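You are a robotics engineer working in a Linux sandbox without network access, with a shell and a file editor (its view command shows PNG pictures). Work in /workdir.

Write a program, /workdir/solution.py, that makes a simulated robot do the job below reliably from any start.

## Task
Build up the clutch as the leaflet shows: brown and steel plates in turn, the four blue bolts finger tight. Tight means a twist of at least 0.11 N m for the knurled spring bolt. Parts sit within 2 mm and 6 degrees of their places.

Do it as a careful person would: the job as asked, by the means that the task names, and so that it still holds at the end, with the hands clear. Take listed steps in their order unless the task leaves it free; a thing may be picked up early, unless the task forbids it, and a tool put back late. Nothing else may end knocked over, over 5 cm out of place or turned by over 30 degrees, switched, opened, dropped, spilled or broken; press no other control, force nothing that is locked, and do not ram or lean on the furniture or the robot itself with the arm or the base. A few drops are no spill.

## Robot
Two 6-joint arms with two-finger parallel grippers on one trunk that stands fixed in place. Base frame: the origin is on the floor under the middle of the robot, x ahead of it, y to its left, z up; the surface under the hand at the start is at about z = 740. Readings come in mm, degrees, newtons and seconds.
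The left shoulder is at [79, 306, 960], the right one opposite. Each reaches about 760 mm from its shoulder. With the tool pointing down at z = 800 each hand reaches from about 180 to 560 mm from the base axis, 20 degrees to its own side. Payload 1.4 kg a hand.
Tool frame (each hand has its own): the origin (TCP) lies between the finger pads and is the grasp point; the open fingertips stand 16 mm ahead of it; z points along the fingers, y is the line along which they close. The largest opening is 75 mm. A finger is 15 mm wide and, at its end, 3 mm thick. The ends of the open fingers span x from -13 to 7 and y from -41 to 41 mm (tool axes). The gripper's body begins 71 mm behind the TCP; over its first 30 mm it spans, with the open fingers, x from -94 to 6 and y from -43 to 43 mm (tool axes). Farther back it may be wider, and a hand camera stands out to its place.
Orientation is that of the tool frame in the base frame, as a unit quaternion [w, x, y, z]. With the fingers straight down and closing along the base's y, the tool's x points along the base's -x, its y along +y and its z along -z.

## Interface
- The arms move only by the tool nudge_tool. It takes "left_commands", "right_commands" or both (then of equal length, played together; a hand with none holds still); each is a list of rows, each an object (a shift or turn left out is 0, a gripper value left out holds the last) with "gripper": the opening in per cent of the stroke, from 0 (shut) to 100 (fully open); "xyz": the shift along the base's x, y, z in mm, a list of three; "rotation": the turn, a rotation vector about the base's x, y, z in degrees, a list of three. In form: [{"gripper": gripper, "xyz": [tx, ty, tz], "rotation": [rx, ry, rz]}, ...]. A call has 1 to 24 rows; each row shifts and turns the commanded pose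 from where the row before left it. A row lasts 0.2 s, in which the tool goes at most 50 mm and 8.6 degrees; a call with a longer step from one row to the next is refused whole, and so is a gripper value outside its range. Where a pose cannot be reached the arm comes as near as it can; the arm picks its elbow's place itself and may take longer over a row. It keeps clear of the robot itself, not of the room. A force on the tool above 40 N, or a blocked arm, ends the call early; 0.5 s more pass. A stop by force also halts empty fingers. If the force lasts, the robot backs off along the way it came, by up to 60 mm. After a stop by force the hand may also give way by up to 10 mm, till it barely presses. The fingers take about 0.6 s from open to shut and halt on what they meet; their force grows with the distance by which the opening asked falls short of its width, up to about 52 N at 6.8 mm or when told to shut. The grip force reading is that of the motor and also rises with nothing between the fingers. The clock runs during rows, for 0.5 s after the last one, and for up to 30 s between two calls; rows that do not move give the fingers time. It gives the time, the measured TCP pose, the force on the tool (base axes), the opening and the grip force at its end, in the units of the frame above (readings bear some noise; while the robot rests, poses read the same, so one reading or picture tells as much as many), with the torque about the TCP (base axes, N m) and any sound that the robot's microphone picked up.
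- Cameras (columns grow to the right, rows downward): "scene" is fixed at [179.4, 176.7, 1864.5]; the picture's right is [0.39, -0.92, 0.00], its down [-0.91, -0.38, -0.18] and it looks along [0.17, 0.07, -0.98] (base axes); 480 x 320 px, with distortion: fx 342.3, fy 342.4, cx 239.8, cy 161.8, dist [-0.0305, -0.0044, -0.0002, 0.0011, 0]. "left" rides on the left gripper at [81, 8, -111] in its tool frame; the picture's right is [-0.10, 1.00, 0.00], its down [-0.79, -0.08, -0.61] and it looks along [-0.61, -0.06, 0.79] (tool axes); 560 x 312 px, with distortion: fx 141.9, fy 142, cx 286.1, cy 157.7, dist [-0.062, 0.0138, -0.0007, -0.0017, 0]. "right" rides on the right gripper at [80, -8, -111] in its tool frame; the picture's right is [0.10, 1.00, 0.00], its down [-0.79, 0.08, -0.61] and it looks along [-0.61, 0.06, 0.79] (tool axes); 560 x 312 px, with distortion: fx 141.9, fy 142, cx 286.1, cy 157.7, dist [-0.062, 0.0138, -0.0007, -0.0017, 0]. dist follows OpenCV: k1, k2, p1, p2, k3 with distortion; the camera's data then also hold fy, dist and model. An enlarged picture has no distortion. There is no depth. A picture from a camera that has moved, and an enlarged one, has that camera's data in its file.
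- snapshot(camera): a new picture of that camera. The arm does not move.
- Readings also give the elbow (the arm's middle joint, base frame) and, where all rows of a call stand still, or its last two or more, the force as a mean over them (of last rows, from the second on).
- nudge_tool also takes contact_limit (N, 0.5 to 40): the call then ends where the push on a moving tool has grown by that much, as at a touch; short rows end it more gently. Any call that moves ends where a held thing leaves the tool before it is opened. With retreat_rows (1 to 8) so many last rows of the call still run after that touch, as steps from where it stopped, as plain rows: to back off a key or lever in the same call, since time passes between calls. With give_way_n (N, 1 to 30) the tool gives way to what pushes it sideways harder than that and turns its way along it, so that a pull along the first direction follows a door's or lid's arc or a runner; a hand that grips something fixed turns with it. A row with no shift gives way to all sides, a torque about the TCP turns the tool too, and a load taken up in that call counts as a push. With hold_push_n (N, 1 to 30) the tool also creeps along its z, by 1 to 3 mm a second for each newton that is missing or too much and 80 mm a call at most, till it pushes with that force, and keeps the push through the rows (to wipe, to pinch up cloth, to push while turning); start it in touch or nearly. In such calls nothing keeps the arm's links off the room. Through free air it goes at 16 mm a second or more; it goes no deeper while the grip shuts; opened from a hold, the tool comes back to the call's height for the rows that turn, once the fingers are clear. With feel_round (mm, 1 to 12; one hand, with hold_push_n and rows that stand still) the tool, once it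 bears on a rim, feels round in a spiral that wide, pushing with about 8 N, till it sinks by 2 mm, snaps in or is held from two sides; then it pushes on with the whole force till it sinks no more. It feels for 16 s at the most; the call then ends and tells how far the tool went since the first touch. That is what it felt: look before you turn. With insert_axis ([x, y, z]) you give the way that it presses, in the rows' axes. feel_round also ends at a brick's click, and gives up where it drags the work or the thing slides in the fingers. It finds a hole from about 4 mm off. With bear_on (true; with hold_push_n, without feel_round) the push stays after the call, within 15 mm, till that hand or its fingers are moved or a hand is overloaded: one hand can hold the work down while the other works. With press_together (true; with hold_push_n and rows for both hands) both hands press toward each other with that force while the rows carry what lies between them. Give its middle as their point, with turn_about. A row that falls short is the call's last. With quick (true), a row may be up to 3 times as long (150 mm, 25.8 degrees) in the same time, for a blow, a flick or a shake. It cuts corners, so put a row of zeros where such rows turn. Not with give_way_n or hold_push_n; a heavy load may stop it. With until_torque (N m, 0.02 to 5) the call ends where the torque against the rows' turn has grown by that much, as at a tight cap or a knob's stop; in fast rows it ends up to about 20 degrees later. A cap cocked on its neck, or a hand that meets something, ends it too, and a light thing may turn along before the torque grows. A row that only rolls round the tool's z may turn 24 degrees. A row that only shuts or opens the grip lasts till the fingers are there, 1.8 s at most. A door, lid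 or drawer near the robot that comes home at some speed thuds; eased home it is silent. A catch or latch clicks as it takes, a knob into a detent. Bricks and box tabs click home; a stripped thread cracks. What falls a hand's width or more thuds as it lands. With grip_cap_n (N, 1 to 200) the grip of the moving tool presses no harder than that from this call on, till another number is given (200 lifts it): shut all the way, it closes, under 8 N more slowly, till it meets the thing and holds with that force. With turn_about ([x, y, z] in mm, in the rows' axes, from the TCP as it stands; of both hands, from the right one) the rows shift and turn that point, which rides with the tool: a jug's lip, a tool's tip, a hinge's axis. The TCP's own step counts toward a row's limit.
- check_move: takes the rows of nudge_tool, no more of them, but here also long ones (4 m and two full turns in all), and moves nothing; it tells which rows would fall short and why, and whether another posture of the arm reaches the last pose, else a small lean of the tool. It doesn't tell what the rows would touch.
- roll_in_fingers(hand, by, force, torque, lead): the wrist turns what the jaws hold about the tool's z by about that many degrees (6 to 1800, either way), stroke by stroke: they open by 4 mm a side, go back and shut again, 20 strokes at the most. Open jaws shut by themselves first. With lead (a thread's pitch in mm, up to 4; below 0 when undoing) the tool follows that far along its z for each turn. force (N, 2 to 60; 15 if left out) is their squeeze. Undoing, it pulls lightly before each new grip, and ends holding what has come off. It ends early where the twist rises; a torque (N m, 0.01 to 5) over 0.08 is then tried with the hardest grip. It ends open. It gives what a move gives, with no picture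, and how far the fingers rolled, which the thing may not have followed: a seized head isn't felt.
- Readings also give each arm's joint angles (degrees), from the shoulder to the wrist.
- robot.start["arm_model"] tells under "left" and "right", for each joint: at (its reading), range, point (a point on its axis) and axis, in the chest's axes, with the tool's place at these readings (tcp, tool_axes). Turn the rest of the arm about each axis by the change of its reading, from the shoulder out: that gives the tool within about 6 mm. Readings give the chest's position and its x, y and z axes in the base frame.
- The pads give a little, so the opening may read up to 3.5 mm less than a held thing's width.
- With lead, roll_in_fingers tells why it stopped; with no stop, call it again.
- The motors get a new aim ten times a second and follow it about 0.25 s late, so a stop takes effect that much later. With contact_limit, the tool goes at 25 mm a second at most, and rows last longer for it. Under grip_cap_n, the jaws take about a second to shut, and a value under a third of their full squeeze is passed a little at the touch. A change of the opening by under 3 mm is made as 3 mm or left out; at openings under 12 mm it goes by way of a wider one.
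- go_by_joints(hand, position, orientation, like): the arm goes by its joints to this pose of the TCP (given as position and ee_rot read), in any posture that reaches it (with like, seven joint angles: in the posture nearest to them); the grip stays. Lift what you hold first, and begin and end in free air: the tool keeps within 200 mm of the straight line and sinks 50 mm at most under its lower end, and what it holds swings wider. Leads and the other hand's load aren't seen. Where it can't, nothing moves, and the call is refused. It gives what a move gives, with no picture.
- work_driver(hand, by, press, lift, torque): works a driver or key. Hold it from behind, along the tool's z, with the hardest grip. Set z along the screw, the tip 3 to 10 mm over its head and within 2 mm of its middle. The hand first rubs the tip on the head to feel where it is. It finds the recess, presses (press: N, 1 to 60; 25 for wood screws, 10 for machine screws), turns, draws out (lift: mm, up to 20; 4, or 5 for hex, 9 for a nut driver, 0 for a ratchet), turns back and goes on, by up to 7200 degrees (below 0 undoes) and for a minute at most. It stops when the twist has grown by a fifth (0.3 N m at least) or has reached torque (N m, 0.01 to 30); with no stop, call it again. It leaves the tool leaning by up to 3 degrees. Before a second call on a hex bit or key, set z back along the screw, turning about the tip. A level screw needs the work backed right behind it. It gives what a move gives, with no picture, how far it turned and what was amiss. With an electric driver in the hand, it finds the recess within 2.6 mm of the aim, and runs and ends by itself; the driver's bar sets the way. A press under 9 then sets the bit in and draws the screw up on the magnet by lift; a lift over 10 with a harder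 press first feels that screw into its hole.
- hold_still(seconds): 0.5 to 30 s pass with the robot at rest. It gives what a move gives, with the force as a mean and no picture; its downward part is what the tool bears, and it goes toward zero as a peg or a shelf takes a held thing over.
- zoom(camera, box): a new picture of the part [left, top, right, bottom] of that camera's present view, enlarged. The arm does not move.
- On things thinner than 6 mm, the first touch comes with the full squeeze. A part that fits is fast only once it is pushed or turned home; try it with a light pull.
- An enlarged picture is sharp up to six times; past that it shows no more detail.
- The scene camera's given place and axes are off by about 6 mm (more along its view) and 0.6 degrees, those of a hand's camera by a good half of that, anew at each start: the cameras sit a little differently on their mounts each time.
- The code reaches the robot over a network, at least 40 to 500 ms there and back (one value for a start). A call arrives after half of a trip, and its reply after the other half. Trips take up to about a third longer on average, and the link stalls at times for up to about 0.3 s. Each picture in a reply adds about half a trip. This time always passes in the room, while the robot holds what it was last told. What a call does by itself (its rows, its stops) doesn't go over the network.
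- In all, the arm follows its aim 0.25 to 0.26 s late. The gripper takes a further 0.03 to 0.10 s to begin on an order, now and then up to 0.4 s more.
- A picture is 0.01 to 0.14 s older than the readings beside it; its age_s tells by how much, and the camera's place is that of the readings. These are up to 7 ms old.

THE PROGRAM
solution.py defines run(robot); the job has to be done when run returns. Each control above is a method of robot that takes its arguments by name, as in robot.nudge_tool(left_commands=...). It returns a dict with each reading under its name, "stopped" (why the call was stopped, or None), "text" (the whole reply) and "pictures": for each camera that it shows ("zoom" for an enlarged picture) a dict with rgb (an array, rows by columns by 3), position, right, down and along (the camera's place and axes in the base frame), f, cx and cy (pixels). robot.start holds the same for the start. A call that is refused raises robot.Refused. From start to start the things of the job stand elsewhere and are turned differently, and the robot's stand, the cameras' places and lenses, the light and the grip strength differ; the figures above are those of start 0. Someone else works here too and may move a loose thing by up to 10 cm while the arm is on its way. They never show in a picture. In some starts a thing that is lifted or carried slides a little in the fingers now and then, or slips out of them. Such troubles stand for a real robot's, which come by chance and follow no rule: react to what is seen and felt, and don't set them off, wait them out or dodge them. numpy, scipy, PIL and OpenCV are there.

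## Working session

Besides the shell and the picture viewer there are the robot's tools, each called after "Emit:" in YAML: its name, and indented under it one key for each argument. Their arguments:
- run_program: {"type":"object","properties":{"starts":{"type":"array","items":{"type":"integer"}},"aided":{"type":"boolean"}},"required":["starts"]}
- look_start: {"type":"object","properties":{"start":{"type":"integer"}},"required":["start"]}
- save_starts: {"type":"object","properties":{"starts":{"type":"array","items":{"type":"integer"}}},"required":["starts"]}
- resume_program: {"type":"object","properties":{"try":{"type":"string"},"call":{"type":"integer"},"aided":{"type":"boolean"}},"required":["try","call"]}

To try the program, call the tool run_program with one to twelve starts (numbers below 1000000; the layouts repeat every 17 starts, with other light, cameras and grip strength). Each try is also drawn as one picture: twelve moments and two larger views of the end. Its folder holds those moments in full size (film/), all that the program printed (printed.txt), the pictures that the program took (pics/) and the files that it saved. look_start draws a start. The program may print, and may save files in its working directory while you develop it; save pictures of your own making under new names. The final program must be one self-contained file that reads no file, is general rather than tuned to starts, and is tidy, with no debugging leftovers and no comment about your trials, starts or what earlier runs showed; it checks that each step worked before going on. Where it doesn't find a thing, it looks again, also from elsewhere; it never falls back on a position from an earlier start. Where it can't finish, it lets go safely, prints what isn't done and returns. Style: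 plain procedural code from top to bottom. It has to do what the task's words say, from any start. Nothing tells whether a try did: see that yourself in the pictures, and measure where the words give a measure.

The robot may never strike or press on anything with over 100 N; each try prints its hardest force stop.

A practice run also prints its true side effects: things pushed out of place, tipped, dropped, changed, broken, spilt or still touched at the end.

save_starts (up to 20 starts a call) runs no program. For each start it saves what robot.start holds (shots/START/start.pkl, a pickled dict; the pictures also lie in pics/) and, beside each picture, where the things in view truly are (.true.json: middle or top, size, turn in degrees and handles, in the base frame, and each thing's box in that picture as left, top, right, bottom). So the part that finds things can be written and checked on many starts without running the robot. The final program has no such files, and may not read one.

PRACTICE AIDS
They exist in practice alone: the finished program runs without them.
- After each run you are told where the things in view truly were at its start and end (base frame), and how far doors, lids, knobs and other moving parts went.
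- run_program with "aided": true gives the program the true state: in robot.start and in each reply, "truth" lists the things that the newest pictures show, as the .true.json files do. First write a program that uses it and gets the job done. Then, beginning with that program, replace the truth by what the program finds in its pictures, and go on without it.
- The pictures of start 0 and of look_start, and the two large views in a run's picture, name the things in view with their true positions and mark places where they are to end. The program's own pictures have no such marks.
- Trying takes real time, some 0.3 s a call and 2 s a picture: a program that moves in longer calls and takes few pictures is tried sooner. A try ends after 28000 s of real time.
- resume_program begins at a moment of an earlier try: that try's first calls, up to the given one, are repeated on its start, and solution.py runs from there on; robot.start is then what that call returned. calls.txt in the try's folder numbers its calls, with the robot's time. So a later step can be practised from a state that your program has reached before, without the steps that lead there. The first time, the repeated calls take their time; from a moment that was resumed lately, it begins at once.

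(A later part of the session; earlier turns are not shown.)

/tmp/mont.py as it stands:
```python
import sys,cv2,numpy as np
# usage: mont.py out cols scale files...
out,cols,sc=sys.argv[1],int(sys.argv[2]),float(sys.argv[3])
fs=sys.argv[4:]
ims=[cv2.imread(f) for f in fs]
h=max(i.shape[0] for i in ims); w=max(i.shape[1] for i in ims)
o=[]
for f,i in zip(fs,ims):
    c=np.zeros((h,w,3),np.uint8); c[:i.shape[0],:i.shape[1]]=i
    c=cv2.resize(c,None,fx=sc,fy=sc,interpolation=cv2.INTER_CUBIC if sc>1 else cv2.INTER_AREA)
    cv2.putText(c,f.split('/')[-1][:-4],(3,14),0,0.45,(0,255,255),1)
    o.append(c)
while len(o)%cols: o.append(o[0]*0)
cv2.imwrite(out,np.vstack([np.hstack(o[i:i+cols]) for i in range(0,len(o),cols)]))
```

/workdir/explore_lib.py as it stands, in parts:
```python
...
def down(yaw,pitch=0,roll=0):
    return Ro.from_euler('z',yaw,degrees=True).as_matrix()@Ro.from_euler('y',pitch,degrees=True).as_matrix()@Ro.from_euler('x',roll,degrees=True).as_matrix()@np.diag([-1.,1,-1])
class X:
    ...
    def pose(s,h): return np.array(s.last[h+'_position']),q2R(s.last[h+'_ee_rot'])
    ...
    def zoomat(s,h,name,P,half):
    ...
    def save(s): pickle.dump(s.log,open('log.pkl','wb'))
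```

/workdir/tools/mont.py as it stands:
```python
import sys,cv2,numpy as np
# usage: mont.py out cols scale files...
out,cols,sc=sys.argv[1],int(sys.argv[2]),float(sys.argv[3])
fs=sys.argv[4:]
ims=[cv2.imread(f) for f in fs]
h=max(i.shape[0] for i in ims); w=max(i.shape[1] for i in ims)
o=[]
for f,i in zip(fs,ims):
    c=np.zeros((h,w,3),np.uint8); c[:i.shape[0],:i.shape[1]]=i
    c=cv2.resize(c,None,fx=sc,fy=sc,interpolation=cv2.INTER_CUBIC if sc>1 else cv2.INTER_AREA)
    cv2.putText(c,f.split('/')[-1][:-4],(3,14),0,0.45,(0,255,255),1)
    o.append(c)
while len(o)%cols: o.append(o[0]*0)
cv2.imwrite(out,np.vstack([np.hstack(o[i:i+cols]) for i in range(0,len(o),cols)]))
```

```bash
cd /workdir/runs/007_start6; head -62 printed.txt | cut -c1-190; ls pics; python3 /workdir/tools/mont.py /tmp/a.png 2 1.3 side.png side2.png side3.png side4.png pics/*76_right.png
```

```text
zero [0 0 0] -> [-0.1  0.  -0.1] [0. 0. 0.] [206.7 513.2 967.9] [-47.9, 3.0, 0.0, 104.3, 72.5, 90.5, -47.4] [-0.2, -0.2, 0.9] 0.9
go left [450 250 880] err [-5.7  1.   0.7] [-0.3  0.9 -1. ] None [] F [-2.6, 1.2, -0.7] t 3.7 real 1.9
zero [0 0 0] -> [ 1.6 -0.4  0. ] [ 0.2 -0.2  0.7] [445.9 250.6 880.7] [7.5, 20.7, 0.0, 102.7, 37.4, 92.2, 6.8] [-4.8, 0.8, -0.4] 4.7
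zero [0 0 0] -> [0.1 0.  0. ] [0. 0. 0.] [446.  250.6 880.7] [7.5, 20.7, 0.0, 102.6, 37.4, 92.3, 6.8] [-3.7, 0.5, 0.0] 5.7
zero [0 0 0] -> [0.1 0.  0. ] [0. 0. 0.] [446.1 250.6 880.7] [7.5, 20.8, 0.0, 102.6, 37.4, 92.3, 6.8] [-3.6, 1.0, -0.4] 6.7
+1 [1. 0. 0.] -> [ 1.7 -0.3 -0.9] [0. 0. 0.] [447.8 250.3 879.8] [7.5, 21.2, 0.0, 102.2, 37.3, 92.3, 6.9] [-3.3, 0.2, 0.2] 7.8
+1 [1. 0. 0.] -> [ 0.8 -0.3  0.1] [0. 0. 0.] [448.6 250.  879.9] [7.6, 21.4, 0.0, 102.0, 37.3, 92.3, 6.9] [-4.2, 0.4, -1.0] 8.8
+1 [1. 0. 0.] -> [1.7 0.3 0.2] [-0.1 -0.1  0.1] [450.3 250.3 880.1] [7.5, 21.6, 0.0, 101.7, 37.4, 92.3, 6.9] [-4.8, 0.9, -0.7] 9.8
+1 [1. 0. 0.] -> [ 2.6 -0.5  0.4] [-0.  -0.2  0. ] [452.9 249.8 880.5] [7.5, 21.9, 0.0, 101.1, 37.4, 92.3, 6.9] [-4.2, 1.4, -1.3] 10.8
+1 [1. 0. 0.] -> [0.2 0.  0. ] [0. 0. 0.] [453.1 249.8 880.5] [7.5, 21.9, 0.0, 101.1, 37.4, 92.3, 6.9] [-4.6, 0.5, -0.6] 11.8
+1 [1. 0. 0.] -> [ 1.2  0.2 -0.5] [0. 0. 0.] [454.3 250.  880. ] [7.4, 22.2, 0.0, 100.8, 37.4, 92.3, 6.9] [-4.4, 0.1, -0.7] 12.7
-1 [-1.  0.  0.] -> [ 0.  -0.9 -0.1] [ 0.  -0.  -0.1] [454.3 249.1 879.9] [7.6, 22.2, 0.0, 100.8, 37.4, 92.3, 6.9] [-1.9, 0.7, 0.1] 13.7
-1 [-1.  0.  0.] -> [-0.9  0.  -0.5] [ 0.   0.1 -0. ] [453.4 249.1 879.4] [7.6, 22.2, 0.0, 101.0, 37.4, 92.3, 6.9] [2.3, -0.4, 0.7] 14.7
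-1 [-1.  0.  0.] -> [-1.6  0.3 -0.8] [0.1 0.2 0. ] [451.8 249.4 878.6] [7.6, 22.1, 0.0, 101.2, 37.4, 92.3, 6.9] [3.7, -0.1, -0.4] 15.7
-1 [-1.  0.  0.] -> [-1.9  0.1 -0.9] [ 0.   0.1 -0. ] [449.9 249.5 877.7] [7.6, 21.9, 0.0, 101.7, 37.3, 92.3, 6.9] [4.5, -0.4, -0.5] 16.7
-1 [-1.  0.  0.] -> [-1.6  0.3  0. ] [ 0.   0.1 -0. ] [448.3 249.8 877.7] [7.6, 21.7, 0.0, 102.0, 37.3, 92.3, 6.9] [4.8, -1.2, 0.1] 17.7
-1 [-1.  0.  0.] -> [ 0.1 -0.5  1.2] [-0.  -0.2  0. ] [448.4 249.3 878.9] [7.6, 21.5, 0.0, 102.1, 37.3, 92.3, 7.0] [4.7, -1.0, -0.4] 18.6
-1 [-1.  0.  0.] -> [-0.8  0.3  0.2] [0. 0. 0.] [447.6 249.6 879.1] [7.6, 21.3, 0.0, 102.3, 37.3, 92.3, 7.0] [4.6, 0.1, 0.2] 19.7
-1 [-1.  0.  0.] -> [-1.7  0.2 -0.7] [ 0.   0.2 -0. ] [445.9 249.8 878.4] [7.6, 21.2, 0.0, 102.6, 37.3, 92.3, 7.0] [4.8, 0.0, -0.3] 20.7
-1 [-1.  0.  0.] -> [-0.4  0.2 -0.5] [0. 0. 0.] [445.5 250.  877.9] [7.6, 21.0, 0.0, 102.8, 37.1, 92.3, 7.0] [5.1, -0.1, 0.1] 21.6
-1 [-1.  0.  0.] -> [-1.2  0.   0.7] [-0.  -0.1  0.1] [444.3 250.  878.6] [7.6, 20.7, 0.0, 103.2, 37.0, 92.3, 7.0] [4.7, -0.1, -0.4] 22.6
+4 [4. 0. 0.] -> [ 3.3 -0.3  1.3] [-0.1 -0.2 -0. ] [447.6 249.7 879.9] [7.6, 21.0, 0.0, 102.5, 37.1, 92.3, 7.0] [-4.1, 1.5, 0.7] 23.6
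+1 [0. 1. 0.] -> [0.1 1.4 0. ] [ 0.1 -0.1  0.2] [447.7 251.1 879.9] [7.4, 21.0, 0.0, 102.5, 37.1, 92.3, 7.0] [1.1, -0.1, 0.9] 24.7
+1 [0. 1. 0.] -> [0.2 0.5 0. ] [0. 0. 0.] [447.9 251.6 879.9] [7.3, 21.0, 0.0, 102.5, 37.0, 92.3, 7.0] [1.2, -1.0, 0.6] 25.7
+1 [0. 1. 0.] -> [0.2 1.5 0.1] [-0.   0.   0.1] [448.1 253.1 880. ] [7.1, 21.0, 0.0, 102.5, 37.0, 92.3, 7.0] [2.3, -2.1, 0.8] 26.6
+1 [0. 1. 0.] -> [ 0.   0.4 -0.3] [-0.  -0.1  0.1] [448.1 253.5 879.7] [7.0, 21.0, 0.0, 102.6, 36.8, 92.2, 7.0] [1.9, -0.6, 0.6] 27.7
+1 [0. 1. 0.] -> [ 0.5  1.3 -0.1] [0. 0. 0.] [448.6 254.8 879.6] [6.8, 21.0, 0.0, 102.6, 36.8, 92.2, 6.8] [0.3, -0.2, -0.2] 28.6
+1 [0. 1. 0.] -> [0.2 0.8 0. ] [0. 0. 0.] [448.8 255.6 879.6] [6.7, 21.0, 0.0, 102.6, 36.8, 92.2, 6.7] [0.2, 0.0, 0.1] 29.6
-1 [ 0. -1.  0.] -> [0.  0.1 0. ] [0. 0. 0.] [448.8 255.7 879.6] [6.7, 21.0, 0.0, 102.6, 36.8, 92.2, 6.7] [-0.6, -1.1, 0.5] 30.7
-1 [ 0. -1.  0.] -> [-0.2 -1.5  0.3] [ 0.  -0.  -0.1] [448.6 254.2 879.9] [6.9, 21.0, 0.0, 102.6, 36.8, 92.2, 6.7] [2.7, -0.7, 1.0] 31.7
-1 [ 0. -1.  0.] -> [ 0.  -0.6 -0.2] [-0.1 -0.  -0.1] [448.6 253.6 879.7] [7.0, 21.0, 0.0, 102.6, 36.8, 92.3, 6.8] [-1.9, 1.0, -0.2] 32.7
-1 [ 0. -1.  0.] -> [-0.2 -0.3  0.1] [0. 0. 0.] [448.4 253.3 879.8] [7.0, 21.0, 0.0, 102.7, 36.8, 92.3, 6.8] [2.6, -0.7, 1.8] 33.7
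-1 [ 0. -1.  0.] -> [-0.4 -1.5 -0.1] [ 0.  -0.  -0.2] [448.  251.8 879.7] [7.3, 21.0, 0.0, 102.7, 36.8, 92.3, 6.8] [1.9, 0.1, 1.0] 34.7
-1 [ 0. -1.  0.] -> [ 0.  -0.3 -0.1] [ 0.1 -0.   0. ] [448.  251.5 879.6] [7.3, 21.0, 0.0, 102.6, 36.8, 92.3, 6.8] [-1.4, 0.6, -1.1] 35.7
-1 [ 0. -1.  0.] -> [ 0.2 -1.4 -0.1] [ 0.  -0.  -0.2] [448.2 250.1 879.5] [7.5, 21.0, 0.0, 102.6, 36.8, 92.3, 6.8] [-3.9, 1.0, -0.6] 36.7
-1 [ 0. -1.  0.] -> [-0.4 -1.7  0.1] [-0.1  0.  -0.1] [447.8 248.4 879.6] [7.8, 21.0, 0.0, 102.6, 36.8, 92.3, 6.9] [-4.1, 1.0, -1.3] 37.7
-1 [ 0. -1.  0.] -> [ 0.2 -0.9 -0.1] [0. 0. 0.] [448.  247.5 879.5] [7.9, 21.0, 0.0, 102.6, 36.8, 92.3, 7.0] [-3.7, 1.6, -0.5] 38.7
-1 [ 0. -1.  0.] -> [-0.1 -0.7  0.2] [-0.1  0.  -0. ] [447.9 246.8 879.7] [8.0, 21.0, 0.0, 102.6, 36.8, 92.3, 7.2] [-3.1, 2.4, 0.0] 39.7
+4 [0. 4. 0.] -> [0.8 2.2 0.3] [-0.1 -0.1  0.3] [448.7 249.  880. ] [7.7, 21.1, 0.0, 102.5, 36.8, 92.3, 7.1] [-3.7, 0.2, -0.8] 40.7
+1 [0. 0. 1.] -> [-0.1  0.   0.2] [0. 0. 0.] [448.6 249.  880.2] [7.7, 21.0, 0.0, 102.5, 36.8, 92.3, 7.1] [1.6, -1.1, 0.0] 41.7
+1 [0. 0. 1.] -> [0.  0.1 0.2] [0. 0. 0.] [448.6 249.1 880.4] [7.7, 21.0, 0.0, 102.5, 36.8, 92.3, 7.1] [0.9, -1.4, -0.1] 42.7
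+1 [0. 0. 1.] -> [ 0.2 -0.3  0.2] [-0.  -0.1  0. ] [448.8 248.8 880.6] [7.6, 21.0, 0.0, 102.5, 36.8, 92.3, 7.1] [-0.2, -0.2, -2.8] 43.7
+1 [0. 0. 1.] -> [0.9 0.2 0.7] [-0.  -0.1  0. ] [449.7 249.  881.3] [7.6, 21.0, 0.0, 102.3, 36.8, 92.3, 7.1] [-2.5, 0.1, -1.7] 44.8
+1 [0. 0. 1.] -> [0.7 0.  1. ] [-0.  -0.1  0.1] [450.4 249.  882.3] [7.6, 20.9, 0.0, 102.2, 36.8, 92.3, 7.1] [0.0, -1.3, -2.5] 45.8
+1 [0. 0. 1.] -> [0.5 0.5 1.1] [0. 0. 0.] [450.9 249.5 883.4] [7.5, 20.9, 0.0, 101.9, 37.1, 92.3, 7.1] [-0.1, 0.3, -2.5] 46.8
-1 [ 0.  0. -1.] -> [-0.5 -0.1  0.2] [ 0.   0.1 -0.1] [450.4 249.4 883.6] [7.5, 20.9, 0.0, 101.9, 37.3, 92.3, 7.1] [0.2, -0.3, -1.3] 47.8
-1 [ 0.  0. -1.] -> [0. 0. 0.] [ 0.1 -0.   0. ] [450.4 249.4 883.6] [7.5, 20.9, 0.0, 101.9, 37.3, 92.3, 7.1] [0.5, -0.4, -1.0] 48.9
-1 [ 0.  0. -1.] -> [-1.6  0.2 -1.7] [-0.1  0.3  0.1] [448.8 249.6 881.9] [7.5, 20.9, 0.0, 102.2, 37.3, 92.3, 7.1] [4.2, -0.9, 0.4] 49.9
-1 [ 0.  0. -1.] -> [ 0.  -0.3 -0.2] [0. 0. 0.] [448.8 249.3 881.7] [7.6, 21.0, 0.0, 102.2, 37.3, 92.3, 7.1] [-1.3, 0.6, 1.1] 50.9
-1 [ 0.  0. -1.] -> [ 0.   0.4 -0.2] [0. 0. 0.] [448.8 249.7 881.5] [7.5, 21.0, 0.0, 102.2, 37.3, 92.3, 7.1] [0.5, 0.0, 1.3] 51.9
-1 [ 0.  0. -1.] -> [-0.1  0.1 -0.1] [0. 0. 0.] [448.7 249.8 881.4] [7.5, 21.0, 0.0, 102.2, 37.3, 92.3, 7.1] [0.1, -0.5, 1.2] 53.0
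-1 [ 0.  0. -1.] -> [ 0.3 -0.4 -0.3] [-0.  -0.1  0. ] [449.  249.4 881.1] [7.6, 21.0, 0.0, 102.3, 37.0, 92.3, 7.1] [0.3, -0.3, 2.0] 53.9
-1 [ 0.  0. -1.] -> [-0.4 -0.6 -1.4] [ 0.  -0.  -0.1] [448.6 248.8 879.7] [7.7, 21.0, 0.0, 102.6, 36.7, 92.3, 7.1] [-0.1, -0.7, 1.8] 54.9
-1 [ 0.  0. -1.] -> [-0.1 -0.3 -1.1] [0. 0. 0.] [448.5 248.5 878.6] [7.7, 21.1, 0.0, 102.8, 36.4, 92.3, 7.1] [-0.7, -0.1, 2.7] 55.9
-1 [ 0.  0. -1.] -> [-0.7  0.9 -1.5] [-0.   0.   0.1] [447.8 249.4 877.1] [7.6, 21.1, 0.0, 103.1, 36.1, 92.3, 7.1] [0.0, -0.3, 0.9] 56.9
+4 [0. 0. 4.] -> [ 0.7 -0.3  0.5] [ 0.1 -0.2 -0.1] [448.5 249.1 877.6] [7.6, 21.1, 0.0, 103.1, 36.1, 92.3, 7.1] [-2.2, -0.7, -1.8] 58.0
dither [-0. -0. -0. -0. -0. -0.] -> [0.8 1.7 0.5] [0.2 0.3 0.3] [449.3 250.8 878.1] [7.5, 21.4, 0.0, 102.5, 36.5, 92.6, 7.1] [1.0, -0.6, -0.5] 62.0
dither [-0. -0. -0. -0. -0. -0.] -> [ 1.3 -1.1  2.4] [-0.1 -0.3 -0.1] [450.6 249.7 880.5] [7.6, 21.2, 0.0, 102.3, 36.6, 92.5, 7.2] [-2.6, 0.1, -0.5] 66.0
dither [-0. -0. -0. -0. -0. -0.] -> [-2.8  0.9 -1.7] [-0.   0.2  0.1] [447.8 250.6 878.8] [7.5, 21.0, 0.0, 102.9, 36.5, 92.5, 7.2] [-0.7, -0.1, -1.2] 70.0
20 [20  0  0] -> [24.2 -1.2  2.2] [-0.2 -1.3  0.2] [472.  249.4 881. ] [7.2, 24.7, 0.0, 97.2, 37.2, 92.5, 7.2] [-3.7, 0.3, -0.2] 71.0
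zero [0 0 0] -> [-1.3  0.3  0.4] [0.1 0.6 0. ] [470.7 249.7 881.4] [7.2, 24.8, 0.0, 96.9, 37.9, 92.5, 7.2] [-4.3, 0.4, 0.8] 72.1
20 [-20   0   0] -> [-24.7   1.1  -2.9] [ 0.1  1.6 -0.2] [446.  250.8 878.5] [7.5, 21.3, 0.0, 102.4, 37.6, 92.5, 7.2] [3.8, -0.1, -0.1] 73.2
000_left.json
000_left.png
000_right.json
000_right.png
000_scene.json
000_scene.png
089_zoom.json
089_zoom.png
090_zoom.json
090_zoom.png
091_right.json
091_right.png
093_zoom.json
093_zoom.png
094_zoom.json
094_zoom.png[ WARN:0@0.027] global loadsave.cpp:275 findDecoder imread_('pics/*76_right.png'): can't open/read file: check file path/integrity
Traceback (most recent call last):
  File "/workdir/tools/mont.py", line 6, in <module>
    h=max(i.shape[0] for i in ims); w=max(i.shape[1] for i in ims)
  File "/workdir/tools/mont.py", line 6, in <genexpr>
    h=max(i.shape[0] for i in ims); w=max(i.shape[1] for i in ims)
          ^^^^^^^
AttributeError: 'NoneType' object has no attribute 'shape'
```

View /tmp/a.png

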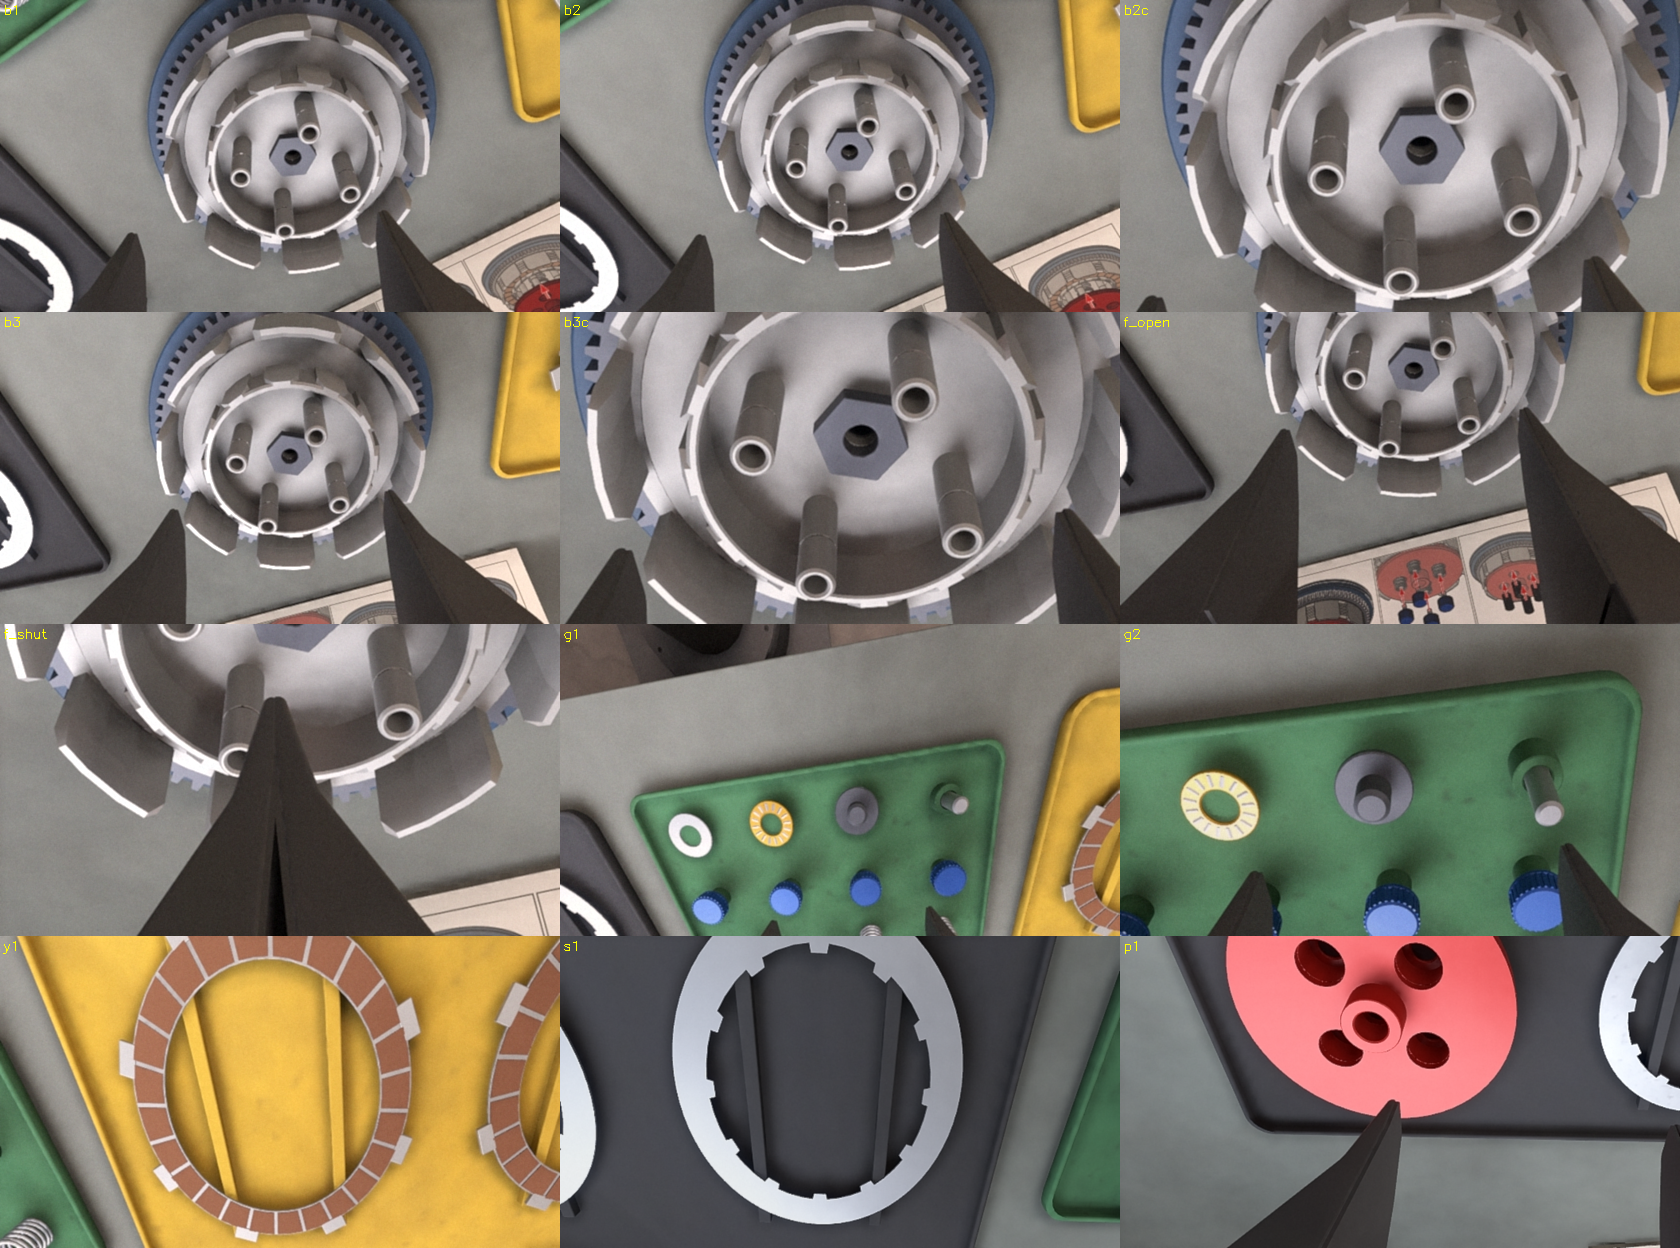

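```bash
cd /workdir/runs/007_start6; python3 /workdir/tools/mont.py /tmp/a.png 2 1.2 side.png side2.png side3.png side4.png pics/091_right.png; tail -25 calls.txt | head -8; wc -l calls.txt
```

```text
55 56.9 s nudge_tool
56 58.0 s nudge_tool
57 62.0 s nudge_tool
58 66.0 s nudge_tool
59 70.0 s nudge_tool
60 71.0 s nudge_tool
61 72.1 s nudge_tool
62 73.2 s nudge_tool
79 calls.txt
```

View /tmp/a.png

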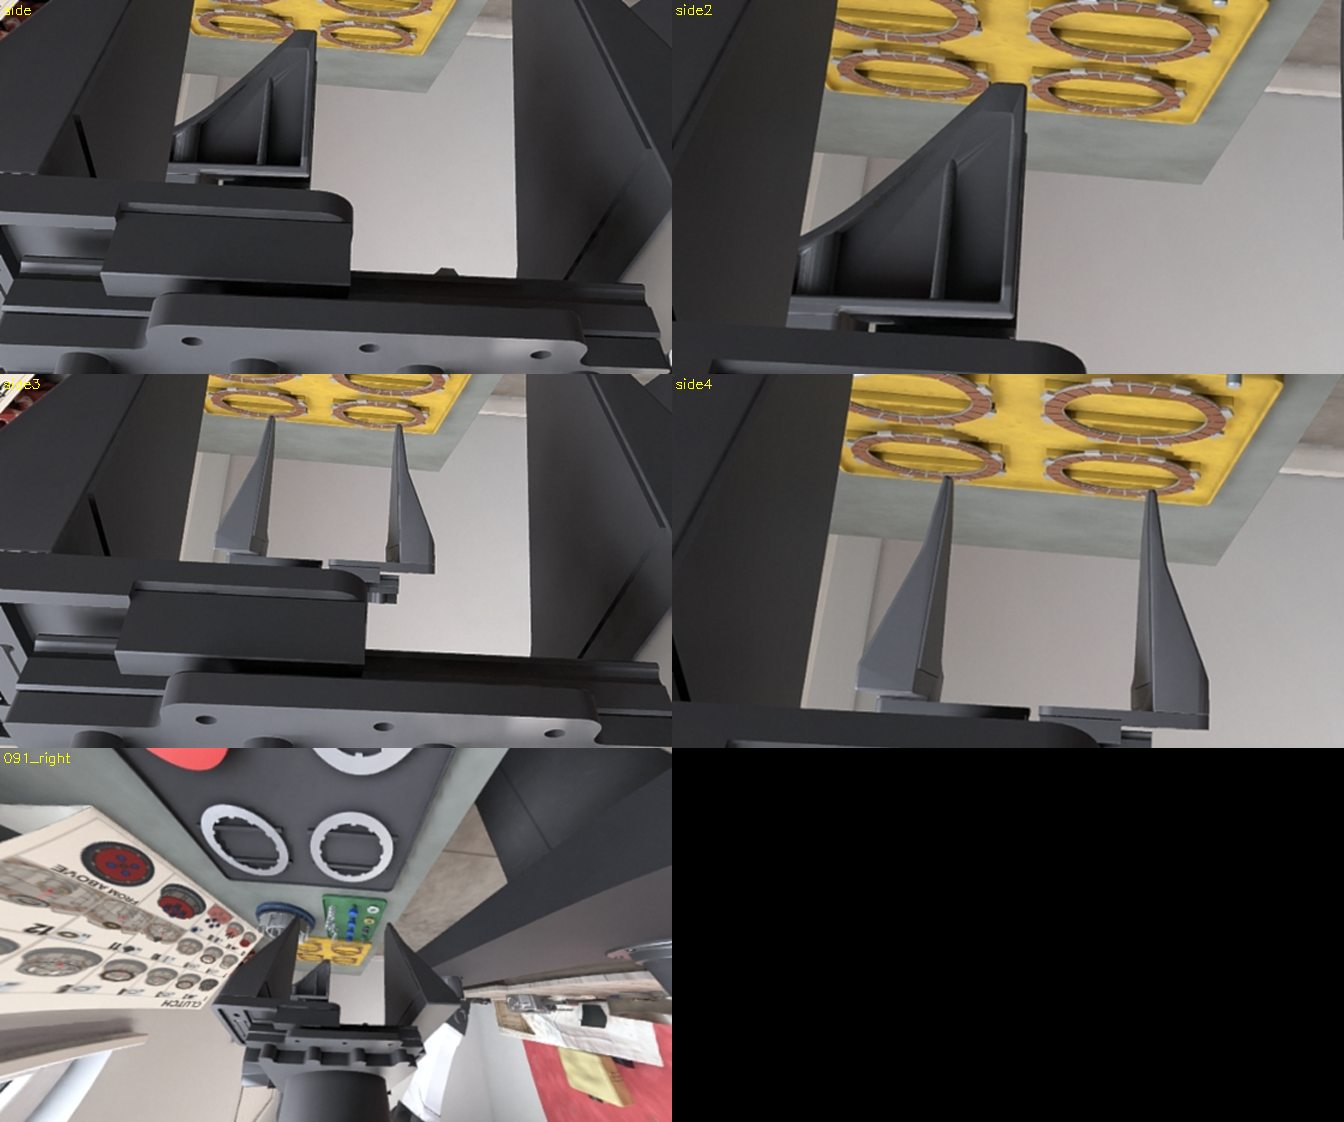

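```bash
cd /workdir; cat > /tmp/fk.py <<'E'
import pickle,numpy as np
from scipy.spatial.transform import Rotation as Ro
from scipy.optimize import least_squares
def q2R(q): return Ro.from_quat([q[1],q[2],q[3],q[0]]).as_matrix()
def Rx(a): return Ro.from_euler('x',a,degrees=True).as_matrix()
def Ry(a): return Ro.from_euler('y',a,degrees=True).as_matrix()
def Rz(a): return Ro.from_euler('z',a,degrees=True).as_matrix()
def fk(P,h,q):
    s=1 if h=='left' else -1
    a0,a1,a2,a3,a4,a5,a6,a7,z0,x0,y0=P
    R=Rz(-s*q[0]); p=np.array([x0,s*y0,z0])+R@[a0,0,0]
    R=R@Ry(q[1]); p=p+R@[0,0,a1]
    R=R@Ry(q[3]); p=p+R@[-a3,0,a2]
    R=R@Ry(q[4]); p=p+R@[0,0,a4]
    R=R@Rx(-s*(q[5]-90))
    R=R@Rz(-s*q[6]); p=p+R@[a6,a7,a5]
    return p,R
D=[]
for s in range(17):
    d=pickle.load(open(f'shots/{s}/start.pkl','rb'))
    for h in('left','right'): D.append((h,d['arm_model'][h]['at'],d[h+'_position'],q2R(d[h+'_ee_rot'])))
for f in ['runs/006_start6/log.pkl','runs/007_start6/log.pkl']:
    for e in pickle.load(open(f,'rb')):
        d=e[4]
        for h in('left','right'): D.append((h,d[h+'_joint angles'],d[h+'_position'],q2R(d[h+'_ee_rot'])))
L=pickle.load(open('runs/007_start6/L.pkl','rb'))
for e in L[::5]:
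    d=e[2];h='left';D.append((h,d[h+'_joint angles'],d[h+'_position'],q2R(d[h+'_ee_rot'])))
def res(P):
    return np.concatenate([fk(P,h,q)[0]-p for h,q,p,R in D])
P0=[20,264,245,60,74,166,44,0,960,60,300]
r=least_squares(res,P0); print(np.round(r.x,2),np.std(r.fun),np.abs(r.fun).max())
print(np.round(np.array([Ro.from_matrix(fk(r.x,h,q)[1]@R.T).as_rotvec(degrees=True) for h,q,p,R in D]).std(0),3))
P=r.x
def ik(h,p,R,q0):
    def f(x):
        q=[x[0],x[1],0,x[2],x[3],x[4],x[5]]; a,B=fk(P,h,q)
        return np.r_[a-p,200*Ro.from_matrix(B@R.T).as_rotvec()]
    return least_squares(f,[q0[i] for i in(0,1,3,4,5,6)]).x
p=np.array([450,250,880.]);R=Ry(-20)@np.diag([-1.,1,-1])
for tag,rows,d in L[1:]:
    for w in rows:
        p=p+np.array(w[:3])
    q=d['left_joint angles']
    qm=ik('left',np.array(d['left_position']),q2R(d['left_ee_rot']),q)
    print(tag,np.round(np.array(d['left_position'])-p,1),np.round(qm-ik('left',p,R,q),2),d['left_wrist_force'],d['left_moment'])
E
python3 /tmp/fk.py
```

```text
[2.0010e+01 2.6397e+02 2.4498e+02 5.9920e+01 7.4160e+01 1.6649e+02
 4.4080e+01 7.0000e-02 9.6044e+02 6.0060e+01 2.9996e+02] 0.19497444865559188 0.6474567970412863
[0.051 0.058 0.05 ]
zero [-4.1  0.6  0.7] [-0.09 -0.38  0.25  0.76 -0.26 -0.26] [-4.8, 0.8, -0.4] [-0.01, 0.1, -0.04]
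zero [-4.   0.6  0.7] [-0.09 -0.36  0.23  0.77 -0.26 -0.27] [-3.7, 0.5, 0.0] [-0.02, 0.01, -0.04]
zero [-3.9  0.6  0.7] [-0.09 -0.34  0.2   0.78 -0.26 -0.27] [-3.6, 1.0, -0.4] [-0.04, 0.07, -0.01]
+1 [-3.2  0.3 -0.2] [-0.06 -0.12  0.11  0.64 -0.25 -0.24] [-3.3, 0.2, 0.2] [0.0, 0.07, -0.07]
+1 [-3.4  0.  -0.1] [-0.01 -0.16  0.14  0.65 -0.24 -0.19] [-4.2, 0.4, -1.0] [-0.05, 0.06, -0.02]
+1 [-2.7  0.3  0.1] [-0.12 -0.15  0.1   0.56 -0.35 -0.17] [-4.8, 0.9, -0.7] [-0.05, 0.08, -0.03]
+1 [-1.1 -0.2  0.5] [-0.06 -0.03 -0.12  0.42 -0.3  -0.12] [-4.2, 1.4, -1.3] [-0.02, 0.04, -0.09]
+1 [-1.9 -0.2  0.5] [-0.05 -0.2   0.11  0.35 -0.3  -0.11] [-4.6, 0.5, -0.6] [-0.08, 0.02, -0.09]
+1 [-1.7  0.   0. ] [-0.08 -0.13  0.13  0.26 -0.31 -0.14] [-4.4, 0.1, -0.7] [-0.02, -0.02, 0.0]
-1 [-0.7 -0.9 -0.1] [ 0.04  0.11 -0.18  0.34 -0.29 -0.14] [-1.9, 0.7, 0.1] [-0.03, 0.0, -0.06]
-1 [-0.6 -0.9 -0.6] [ 0.03  0.26 -0.29  0.41 -0.3  -0.14] [2.3, -0.4, 0.7] [-0.01, 0.08, -0.08]
-1 [-1.2 -0.6 -1.4] [ 0.03  0.4  -0.33  0.57 -0.22 -0.15] [3.7, -0.1, -0.4] [0.0, 0.04, -0.06]
-1 [-2.1 -0.5 -2.3] [ 0.03  0.37 -0.09  0.47 -0.24 -0.15] [4.5, -0.4, -0.5] [0.01, 0.05, -0.05]
-1 [-2.7 -0.2 -2.3] [-0.01  0.33 -0.05  0.58 -0.26 -0.18] [4.8, -1.2, 0.1] [-0.02, 0.05, -0.05]
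-1 [-1.6 -0.7 -1.1] [ 0.06  0.3  -0.26  0.6  -0.21 -0.13] [4.7, -1.0, -0.4] [-0.02, 0.05, -0.03]
-1 [-1.4 -0.4 -0.9] [ 0.01  0.31 -0.33  0.65 -0.23 -0.17] [4.6, 0.1, 0.2] [-0.04, 0.07, -0.04]
-1 [-2.1 -0.2 -1.6] [-0.02  0.4  -0.31  0.78 -0.27 -0.19] [4.8, 0.0, -0.3] [-0.02, 0.07, -0.05]
-1 [-1.5  0.  -2.1] [-0.07  0.55 -0.41  0.71 -0.28 -0.23] [5.1, -0.1, 0.1] [0.0, 0.05, -0.02]
-1 [-1.7  0.  -1.4] [-0.06  0.37 -0.3   0.68 -0.25 -0.12] [4.7, -0.1, -0.4] [-0.01, 0.03, -0.03]
+4 [-2.4 -0.3 -0.1] [-0.04 -0.05  0.01  0.55 -0.32 -0.09] [-4.1, 1.5, 0.7] [-0.01, 0.05, -0.04]
+1 [-2.3  0.1 -0.1] [-0.05 -0.14  0.15  0.39 -0.16  0.1 ] [1.1, -0.1, 0.9] [-0.02, 0.04, -0.02]
+1 [-2.1 -0.4 -0.1] [ 0.02 -0.09  0.08  0.41 -0.14  0.17] [1.2, -1.0, 0.6] [-0.04, 0.05, -0.02]
+1 [-1.9  0.1  0. ] [-0.06 -0.07  0.02  0.44 -0.14  0.2 ] [2.3, -2.1, 0.8] [0.01, 0.05, 0.05]
+1 [-1.9 -0.5 -0.3] [ 0.03 -0.12  0.19  0.23 -0.08  0.4 ] [1.9, -0.6, 0.6] [0.04, 0.05, 0.02]
+1 [-1.4 -0.2 -0.4] [-0.03 -0.02  0.07  0.24 -0.1   0.35] [0.3, -0.2, -0.2] [-0.01, 0.05, -0.01]
+1 [-1.2 -0.4 -0.4] [ 0.    0.03  0.01  0.26 -0.09  0.37] [0.2, 0.0, 0.1] [0.0, 0.1, 0.07]
-1 [-1.2  0.7 -0.4] [-0.17 -0.    0.05  0.24 -0.14  0.21] [-0.6, -1.1, 0.5] [0.01, 0.06, 0.03]
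-1 [-1.4  0.2 -0.1] [-0.08 -0.05  0.05  0.29 -0.14  0.18] [2.7, -0.7, 1.0] [0.01, 0.02, 0.01]
-1 [-1.4  0.6 -0.3] [-0.19 -0.06  0.11  0.22 -0.3  -0.01] [-1.9, 1.0, -0.2] [-0.01, 0.03, -0.02]
-1 [-1.6  1.3 -0.2] [-0.29 -0.13  0.18  0.21 -0.34 -0.11] [2.6, -0.7, 1.8] [0.0, 0.06, 0.05]
-1 [-2.   0.8 -0.3] [-0.2  -0.19  0.29  0.16 -0.35 -0.25] [1.9, 0.1, 1.0] [-0.03, 0.05, 0.0]
-1 [-2.   1.5 -0.4] [-0.25 -0.19  0.31  0.15 -0.25 -0.32] [-1.4, 0.6, -1.1] [-0.04, 0.02, 0.02]
-1 [-1.8  1.1 -0.5] [-0.19 -0.13  0.25  0.15 -0.27 -0.48] [-3.9, 1.0, -0.6] [0.02, 0.05, -0.02]
-1 [-2.2  0.4 -0.4] [-0.12 -0.21  0.34  0.12 -0.38 -0.51] [-4.1, 1.0, -1.3] [0.03, 0.03, -0.01]
-1 [-2.   0.5 -0.5] [-0.14 -0.16  0.31  0.12 -0.39 -0.53] [-3.7, 1.6, -0.5] [0.0, 0.07, -0.06]
-1 [-2.1  0.8 -0.3] [-0.23 -0.22  0.34  0.12 -0.53 -0.6 ] [-3.1, 2.4, 0.0] [0.02, 0.07, -0.02]
+4 [-1.3 -1.   0. ] [ 0.01 -0.12  0.14  0.12 -0.37 -0.03] [-3.7, 0.2, -0.8] [0.01, 0.01, -0.01]
+1 [-1.4 -1.  -0.8] [ 0.02 -0.08  0.28 -0.05 -0.37 -0.03] [1.6, -1.1, 0.0] [-0.03, 0.07, 0.0]
+1 [-1.4 -0.9 -1.6] [ 0.   -0.03  0.4  -0.23 -0.38 -0.05] [0.9, -1.4, -0.1] [0.0, 0.0, -0.03]
+1 [-1.2 -1.2 -2.4] [ 0.05 -0.01  0.59 -0.54 -0.35 -0.01] [-0.2, -0.2, -2.8] [0.01, -0.01, -0.03]
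+1 [-0.3 -1.  -2.7] [ 0.01  0.09  0.53 -0.7  -0.35 -0.05] [-2.5, 0.1, -1.7] [-0.04, -0.01, -0.02]
+1 [ 0.4 -1.  -2.7] [-0.    0.13  0.51 -0.84 -0.32  0.05] [0.0, -1.3, -2.5] [-0.06, -0.04, -0.02]
+1 [ 0.9 -0.5 -2.6] [-0.09  0.2   0.37 -0.79 -0.35 -0.03] [-0.1, 0.3, -2.5] [-0.02, -0.07, 0.01]
-1 [ 0.4 -0.6 -1.4] [-0.07  0.13  0.17 -0.38 -0.37 -0.12] [0.2, -0.3, -1.3] [-0.05, -0.06, -0.01]
-1 [ 0.4 -0.6 -0.4] [-0.01  0.07  0.   -0.14 -0.24 -0.09] [0.5, -0.4, -1.0] [-0.04, -0.04, 0.02]
-1 [-1.2 -0.4 -1.1] [-0.09  0.05  0.15  0.06 -0.4  -0.01] [4.2, -0.9, 0.4] [-0.02, 0.04, -0.02]
-1 [-1.2 -0.7 -0.3] [-0.04  0.    0.02  0.23 -0.39  0.03] [-1.3, 0.6, 1.1] [0.02, 0.04, 0.01]
-1 [-1.2 -0.3  0.5] [-0.1  -0.07 -0.07  0.39 -0.41 -0.03] [0.5, 0.0, 1.3] [-0.05, 0.03, 0.06]
-1 [-1.3 -0.2  1.4] [-0.12 -0.15 -0.17  0.58 -0.41 -0.04] [0.1, -0.5, 1.2] [-0.03, 0.08, -0.01]
-1 [-1.  -0.6  2.1] [-0.06 -0.23 -0.22  0.59 -0.38  0.01] [0.3, -0.3, 2.0] [0.01, 0.05, -0.02]
-1 [-1.4 -1.2  1.7] [ 0.05 -0.26 -0.07  0.48 -0.36 -0.  ] [-0.1, -0.7, 1.8] [-0.01, 0.06, 0.0]
-1 [-1.5 -1.5  1.6] [ 0.09 -0.27 -0.04  0.45 -0.35  0.04] [-0.7, -0.1, 2.7] [-0.01, 0.03, -0.01]
-1 [-2.2 -0.6  1.1] [-0.03 -0.4   0.26  0.28 -0.37  0.04] [0.0, -0.3, 0.9] [-0.01, 0.09, -0.01]
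+4 [-1.5 -0.9 -2.4] [ 0.07 -0.15  0.8  -0.71 -0.22 -0.01] [-2.2, -0.7, -1.8] [-0.02, -0.01, -0.04]
dither [-0.7  0.8 -1.9] [-0.13  0.22  0.1  -0.02 -0.06  0.  ] [1.0, -0.6, -0.5] [0.03, 0.0, -0.01]
dither [ 0.6 -0.3  0.5] [-0.02  0.05 -0.19  0.08 -0.11  0.  ] [-2.6, 0.1, -0.5] [0.03, -0.01, -0.01]
dither [-2.2  0.6 -1.2] [-0.11 -0.23  0.59 -0.18 -0.15  0.03] [-0.7, -0.1, -1.2] [0.02, 0.03, 0.01]
20 [ 2.  -0.6  1. ] [-0.   -0.56  0.77 -1.32 -0.03  0.33] [-3.7, 0.3, -0.2] [-0.01, -0.04, 0.01]
zero [ 0.7 -0.3  1.4] [-0.   -0.37  0.3  -0.44  0.01  0.33] [-4.3, 0.4, 0.8] [-0.04, -0.09, 0.03]
20 [-4.   0.8 -1.5] [-0.11  0.17 -0.06  0.99 -0.16  0.06] [3.8, -0.1, -0.1] [0.01, 0.05, 0.02]
zero [-3.2  0.7 -1.2] [-0.09 -0.05  0.25  0.46 -0.09  0.06] [5.0, 0.2, -0.6] [0.08, 0.06, 0.03]
20 [ 2.9  0.3 -2.1] [-0.11  0.1   0.49 -1.33 -0.04 -0.01] [1.2, -0.1, -1.8] [0.03, -0.03, -0.02]
zero [ 0.5  0.8 -2.1] [-0.18  0.07  0.43 -0.66 -0.12  0.07] [1.3, -1.1, -0.8] [-0.02, -0.07, 0.02]
20 [-5.   1.4  1.1] [-0.18 -0.33  0.03  1.29 -0.15  0.1 ] [0.0, 0.7, 1.9] [0.01, 0.03, -0.02]
zero [-2.1  1.2  1.2] [-0.21 -0.41  0.25  0.33 -0.17  0.05] [-0.1, 0.2, 2.7] [0.0, 0.06, 0.02]
20 [-2.8  1.  -1.2] [0.03 0.07 0.08 0.56 0.56 0.87] [3.9, -0.2, 0.0] [-0.01, 0.05, 0.04]
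zero [-2.6  1.3 -1.2] [-0.06  0.09  0.04  0.55  0.38  0.58] [3.7, -0.2, -0.5] [0.04, 0.04, 0.05]
20 [-4.4  0.5 -1.3] [-0.15 -0.4   0.79  0.1  -0.57 -0.74] [-2.6, 0.1, -0.1] [0.0, 0.11, -0.05]
zero [-4.3 -0.1 -1.4] [-0.07 -0.36  0.76  0.1  -0.5  -0.44] [-3.7, 0.1, 0.3] [-0.02, 0.05, -0.05]
```

```bash
cd /workdir
cat >> explore_lib.py <<'E'
def Rx(a): return Ro.from_euler('x',a,degrees=True).as_matrix()
def Ry(a): return Ro.from_euler('y',a,degrees=True).as_matrix()
def Rz(a): return Ro.from_euler('z',a,degrees=True).as_matrix()
def fk(h,q):
    s=1 if h=='left' else -1
    R=Rz(-s*q[0]); p=np.array([60,s*300,960.4])+R@[20,0,0]
    R=R@Ry(q[1]); p=p+R@[0,0,264]
    R=R@Ry(q[2]); p=p+R@[-60,0,245]
    R=R@Ry(q[3]); p=p+R@[0,0,74.2]
    R=R@Rx(-s*(q[4]-90))@Rz(-s*q[5]); p=p+R@[44.1,0,166.5]
    return p,R
def ik(h,p,R):
    s=1 if h=='left' else -1
    W=p-R@[44.1,0,166.5]-[60,s*300,960.4]
    az=np.degrees(np.arctan2(W[1],W[0]))
    T,a,b=Ro.from_matrix(Rz(-az)@R).as_euler('YXZ',degrees=True); T%=360
    J=Rz(-az)@W-Ry(T)@[0,0,74.2]-[20,0,0]
    d=np.hypot(J[0],J[2]); l2=np.hypot(245,60)
    c=(d*d-264**2-l2**2)/(2*264*l2)
    if abs(c)>1: return None
    e=np.arccos(c); q1=np.degrees(np.arctan2(J[0],J[2])-np.arctan2(l2*np.sin(e),264+l2*np.cos(e)))
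    q2=np.degrees(e+np.arctan2(60,245))
    return np.array([-s*az,q1,q2,T-q1-q2,90-s*a,-s*b])
def okq(q): return q is not None and 28<q[2]<170 and abs(q[3])<85 and abs(q[5])<113 and -85<q[1]<115 and 8<q[4]<172
def mv(x,h,p,R,g=None,step=40,tail=1,**kw):
    p0,R0=x.cmd[h]; p=np.array(p,float)
    d=p-p0; rv=Ro.from_matrix(R@R0.T).as_rotvec(degrees=True)
    n=int(max(1,np.ceil(np.linalg.norm(d)/step),np.ceil(np.linalg.norm(rv)/8)))
    rows=[dict(xyz=list(d/n),rotation=list(rv/n)) for i in range(n)]+[dict(xyz=[0,0,0])]*tail
    if g is not None: rows[0]['gripper']=g
    for i in range(0,len(rows),24): x.last=x.r.nudge_tool(**{h+'_commands':rows[i:i+24]},**kw)
    x.cmd[h]=(p,R)
    if x.last['stopped']: print('STOP',x.last['stopped']); x.cmd[h]=x.pose(h)
    return x.pose(h)
def view(P,d,el,az,off=22):
    th=max(-10,90-el+off-37.6); R=down(az,-th)
    c=np.array(P)+d*np.array([-np.cos(np.radians(el))*np.cos(np.radians(az)),-np.cos(np.radians(el))*np.sin(np.radians(az)),np.sin(np.radians(el))])
    return c-R@[80.5,0,-111],R
E
cat explore_lib.py > solution.py; cat >> solution.py <<'E'
def run(robot):
    x=X(robot); k=[0]
    def shot(h,name,P,d,el,az,half,more=(),off=22,zmin=835):
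        p,R=view(P,d,el,az,off)
        if not okq(ik(h,p,R)) or p[2]<zmin: print('skip',name,d,el,az,p.round(),ik(h,p,R)); return
        mv(x,h,p,R); k[0]+=1
        x.zoomat(h,'%s_%02d'%(name,k[0]),P,half)
        for j,(Q,hf) in enumerate(more): x.zoomat(h,'%s_%02d%s'%(name,k[0],'abcd'[j]),Q,hf)
    B=np.array([499,291,790.])
    for d,el,az in [(190,75,0),(175,60,-35),(175,60,35),(190,75,60),(190,75,-60),(190,45,0),(200,35,-25),(200,35,25),(260,70,0),(230,25,0)]:
        shot('left','B',B,d,el,az,95,[(B+[0,0,8],45)],zmin=830)
    for P in ([314,521,752],[468,520,752],[469,674,752],[315,675,752]):
        for d,el,az in [(180,80,35),(170,55,65)]:
            shot('left','Y',P,d,el,az,85,zmin=790)
    mv(x,'left',[330,420,900],down(0))
    for P in ([261,295,755],[305,290,760]):
        for d,el,az in [(170,80,0),(160,55,30),(170,50,-40)]:
            shot('left','G',P,d,el,az,55,[(np.array(P)+[6,55,0],50),(np.array(P)-[6,55,0],50)],zmin=800)
    mv(x,'left',[330,420,950],down(0))
    for P in ([323,47,752],[477,47,752],[323,-107,752]):
        for d,el,az in [(180,75,25),(170,55,55)]:
            shot('right','S',P,d,el,az,80,zmin=800)
    for d,el,az in [(170,80,25),(160,55,55),(170,35,10),(190,20,25)]:
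        shot('right','R',[477,-107,762],d,el,az,70,zmin=800)
    x.save()
    mv(x,'right',[300,-200,950],down(0))
    for th,c in((0,[470,291,870]),(25,[560,291,870])):
      R=down(0,-th); c=np.array(c,float)
      mv(x,'left',c+[0,0,15],R)
      for i in range(4):
        a=mv(x,'left',c,R,step=3)[0]-c
        b=mv(x,'left',c-[0,0,5],R,step=1.5)[0]-c
        b2=mv(x,'left',c-[0,0,10],R,step=1.5)[0]-c
        u=mv(x,'left',c+[0,0,15],R,step=10)[0]-c
        print('cyc',th,a.round(1),b.round(1),b2.round(1),u.round(1))
E
```

```text
(no output)
```

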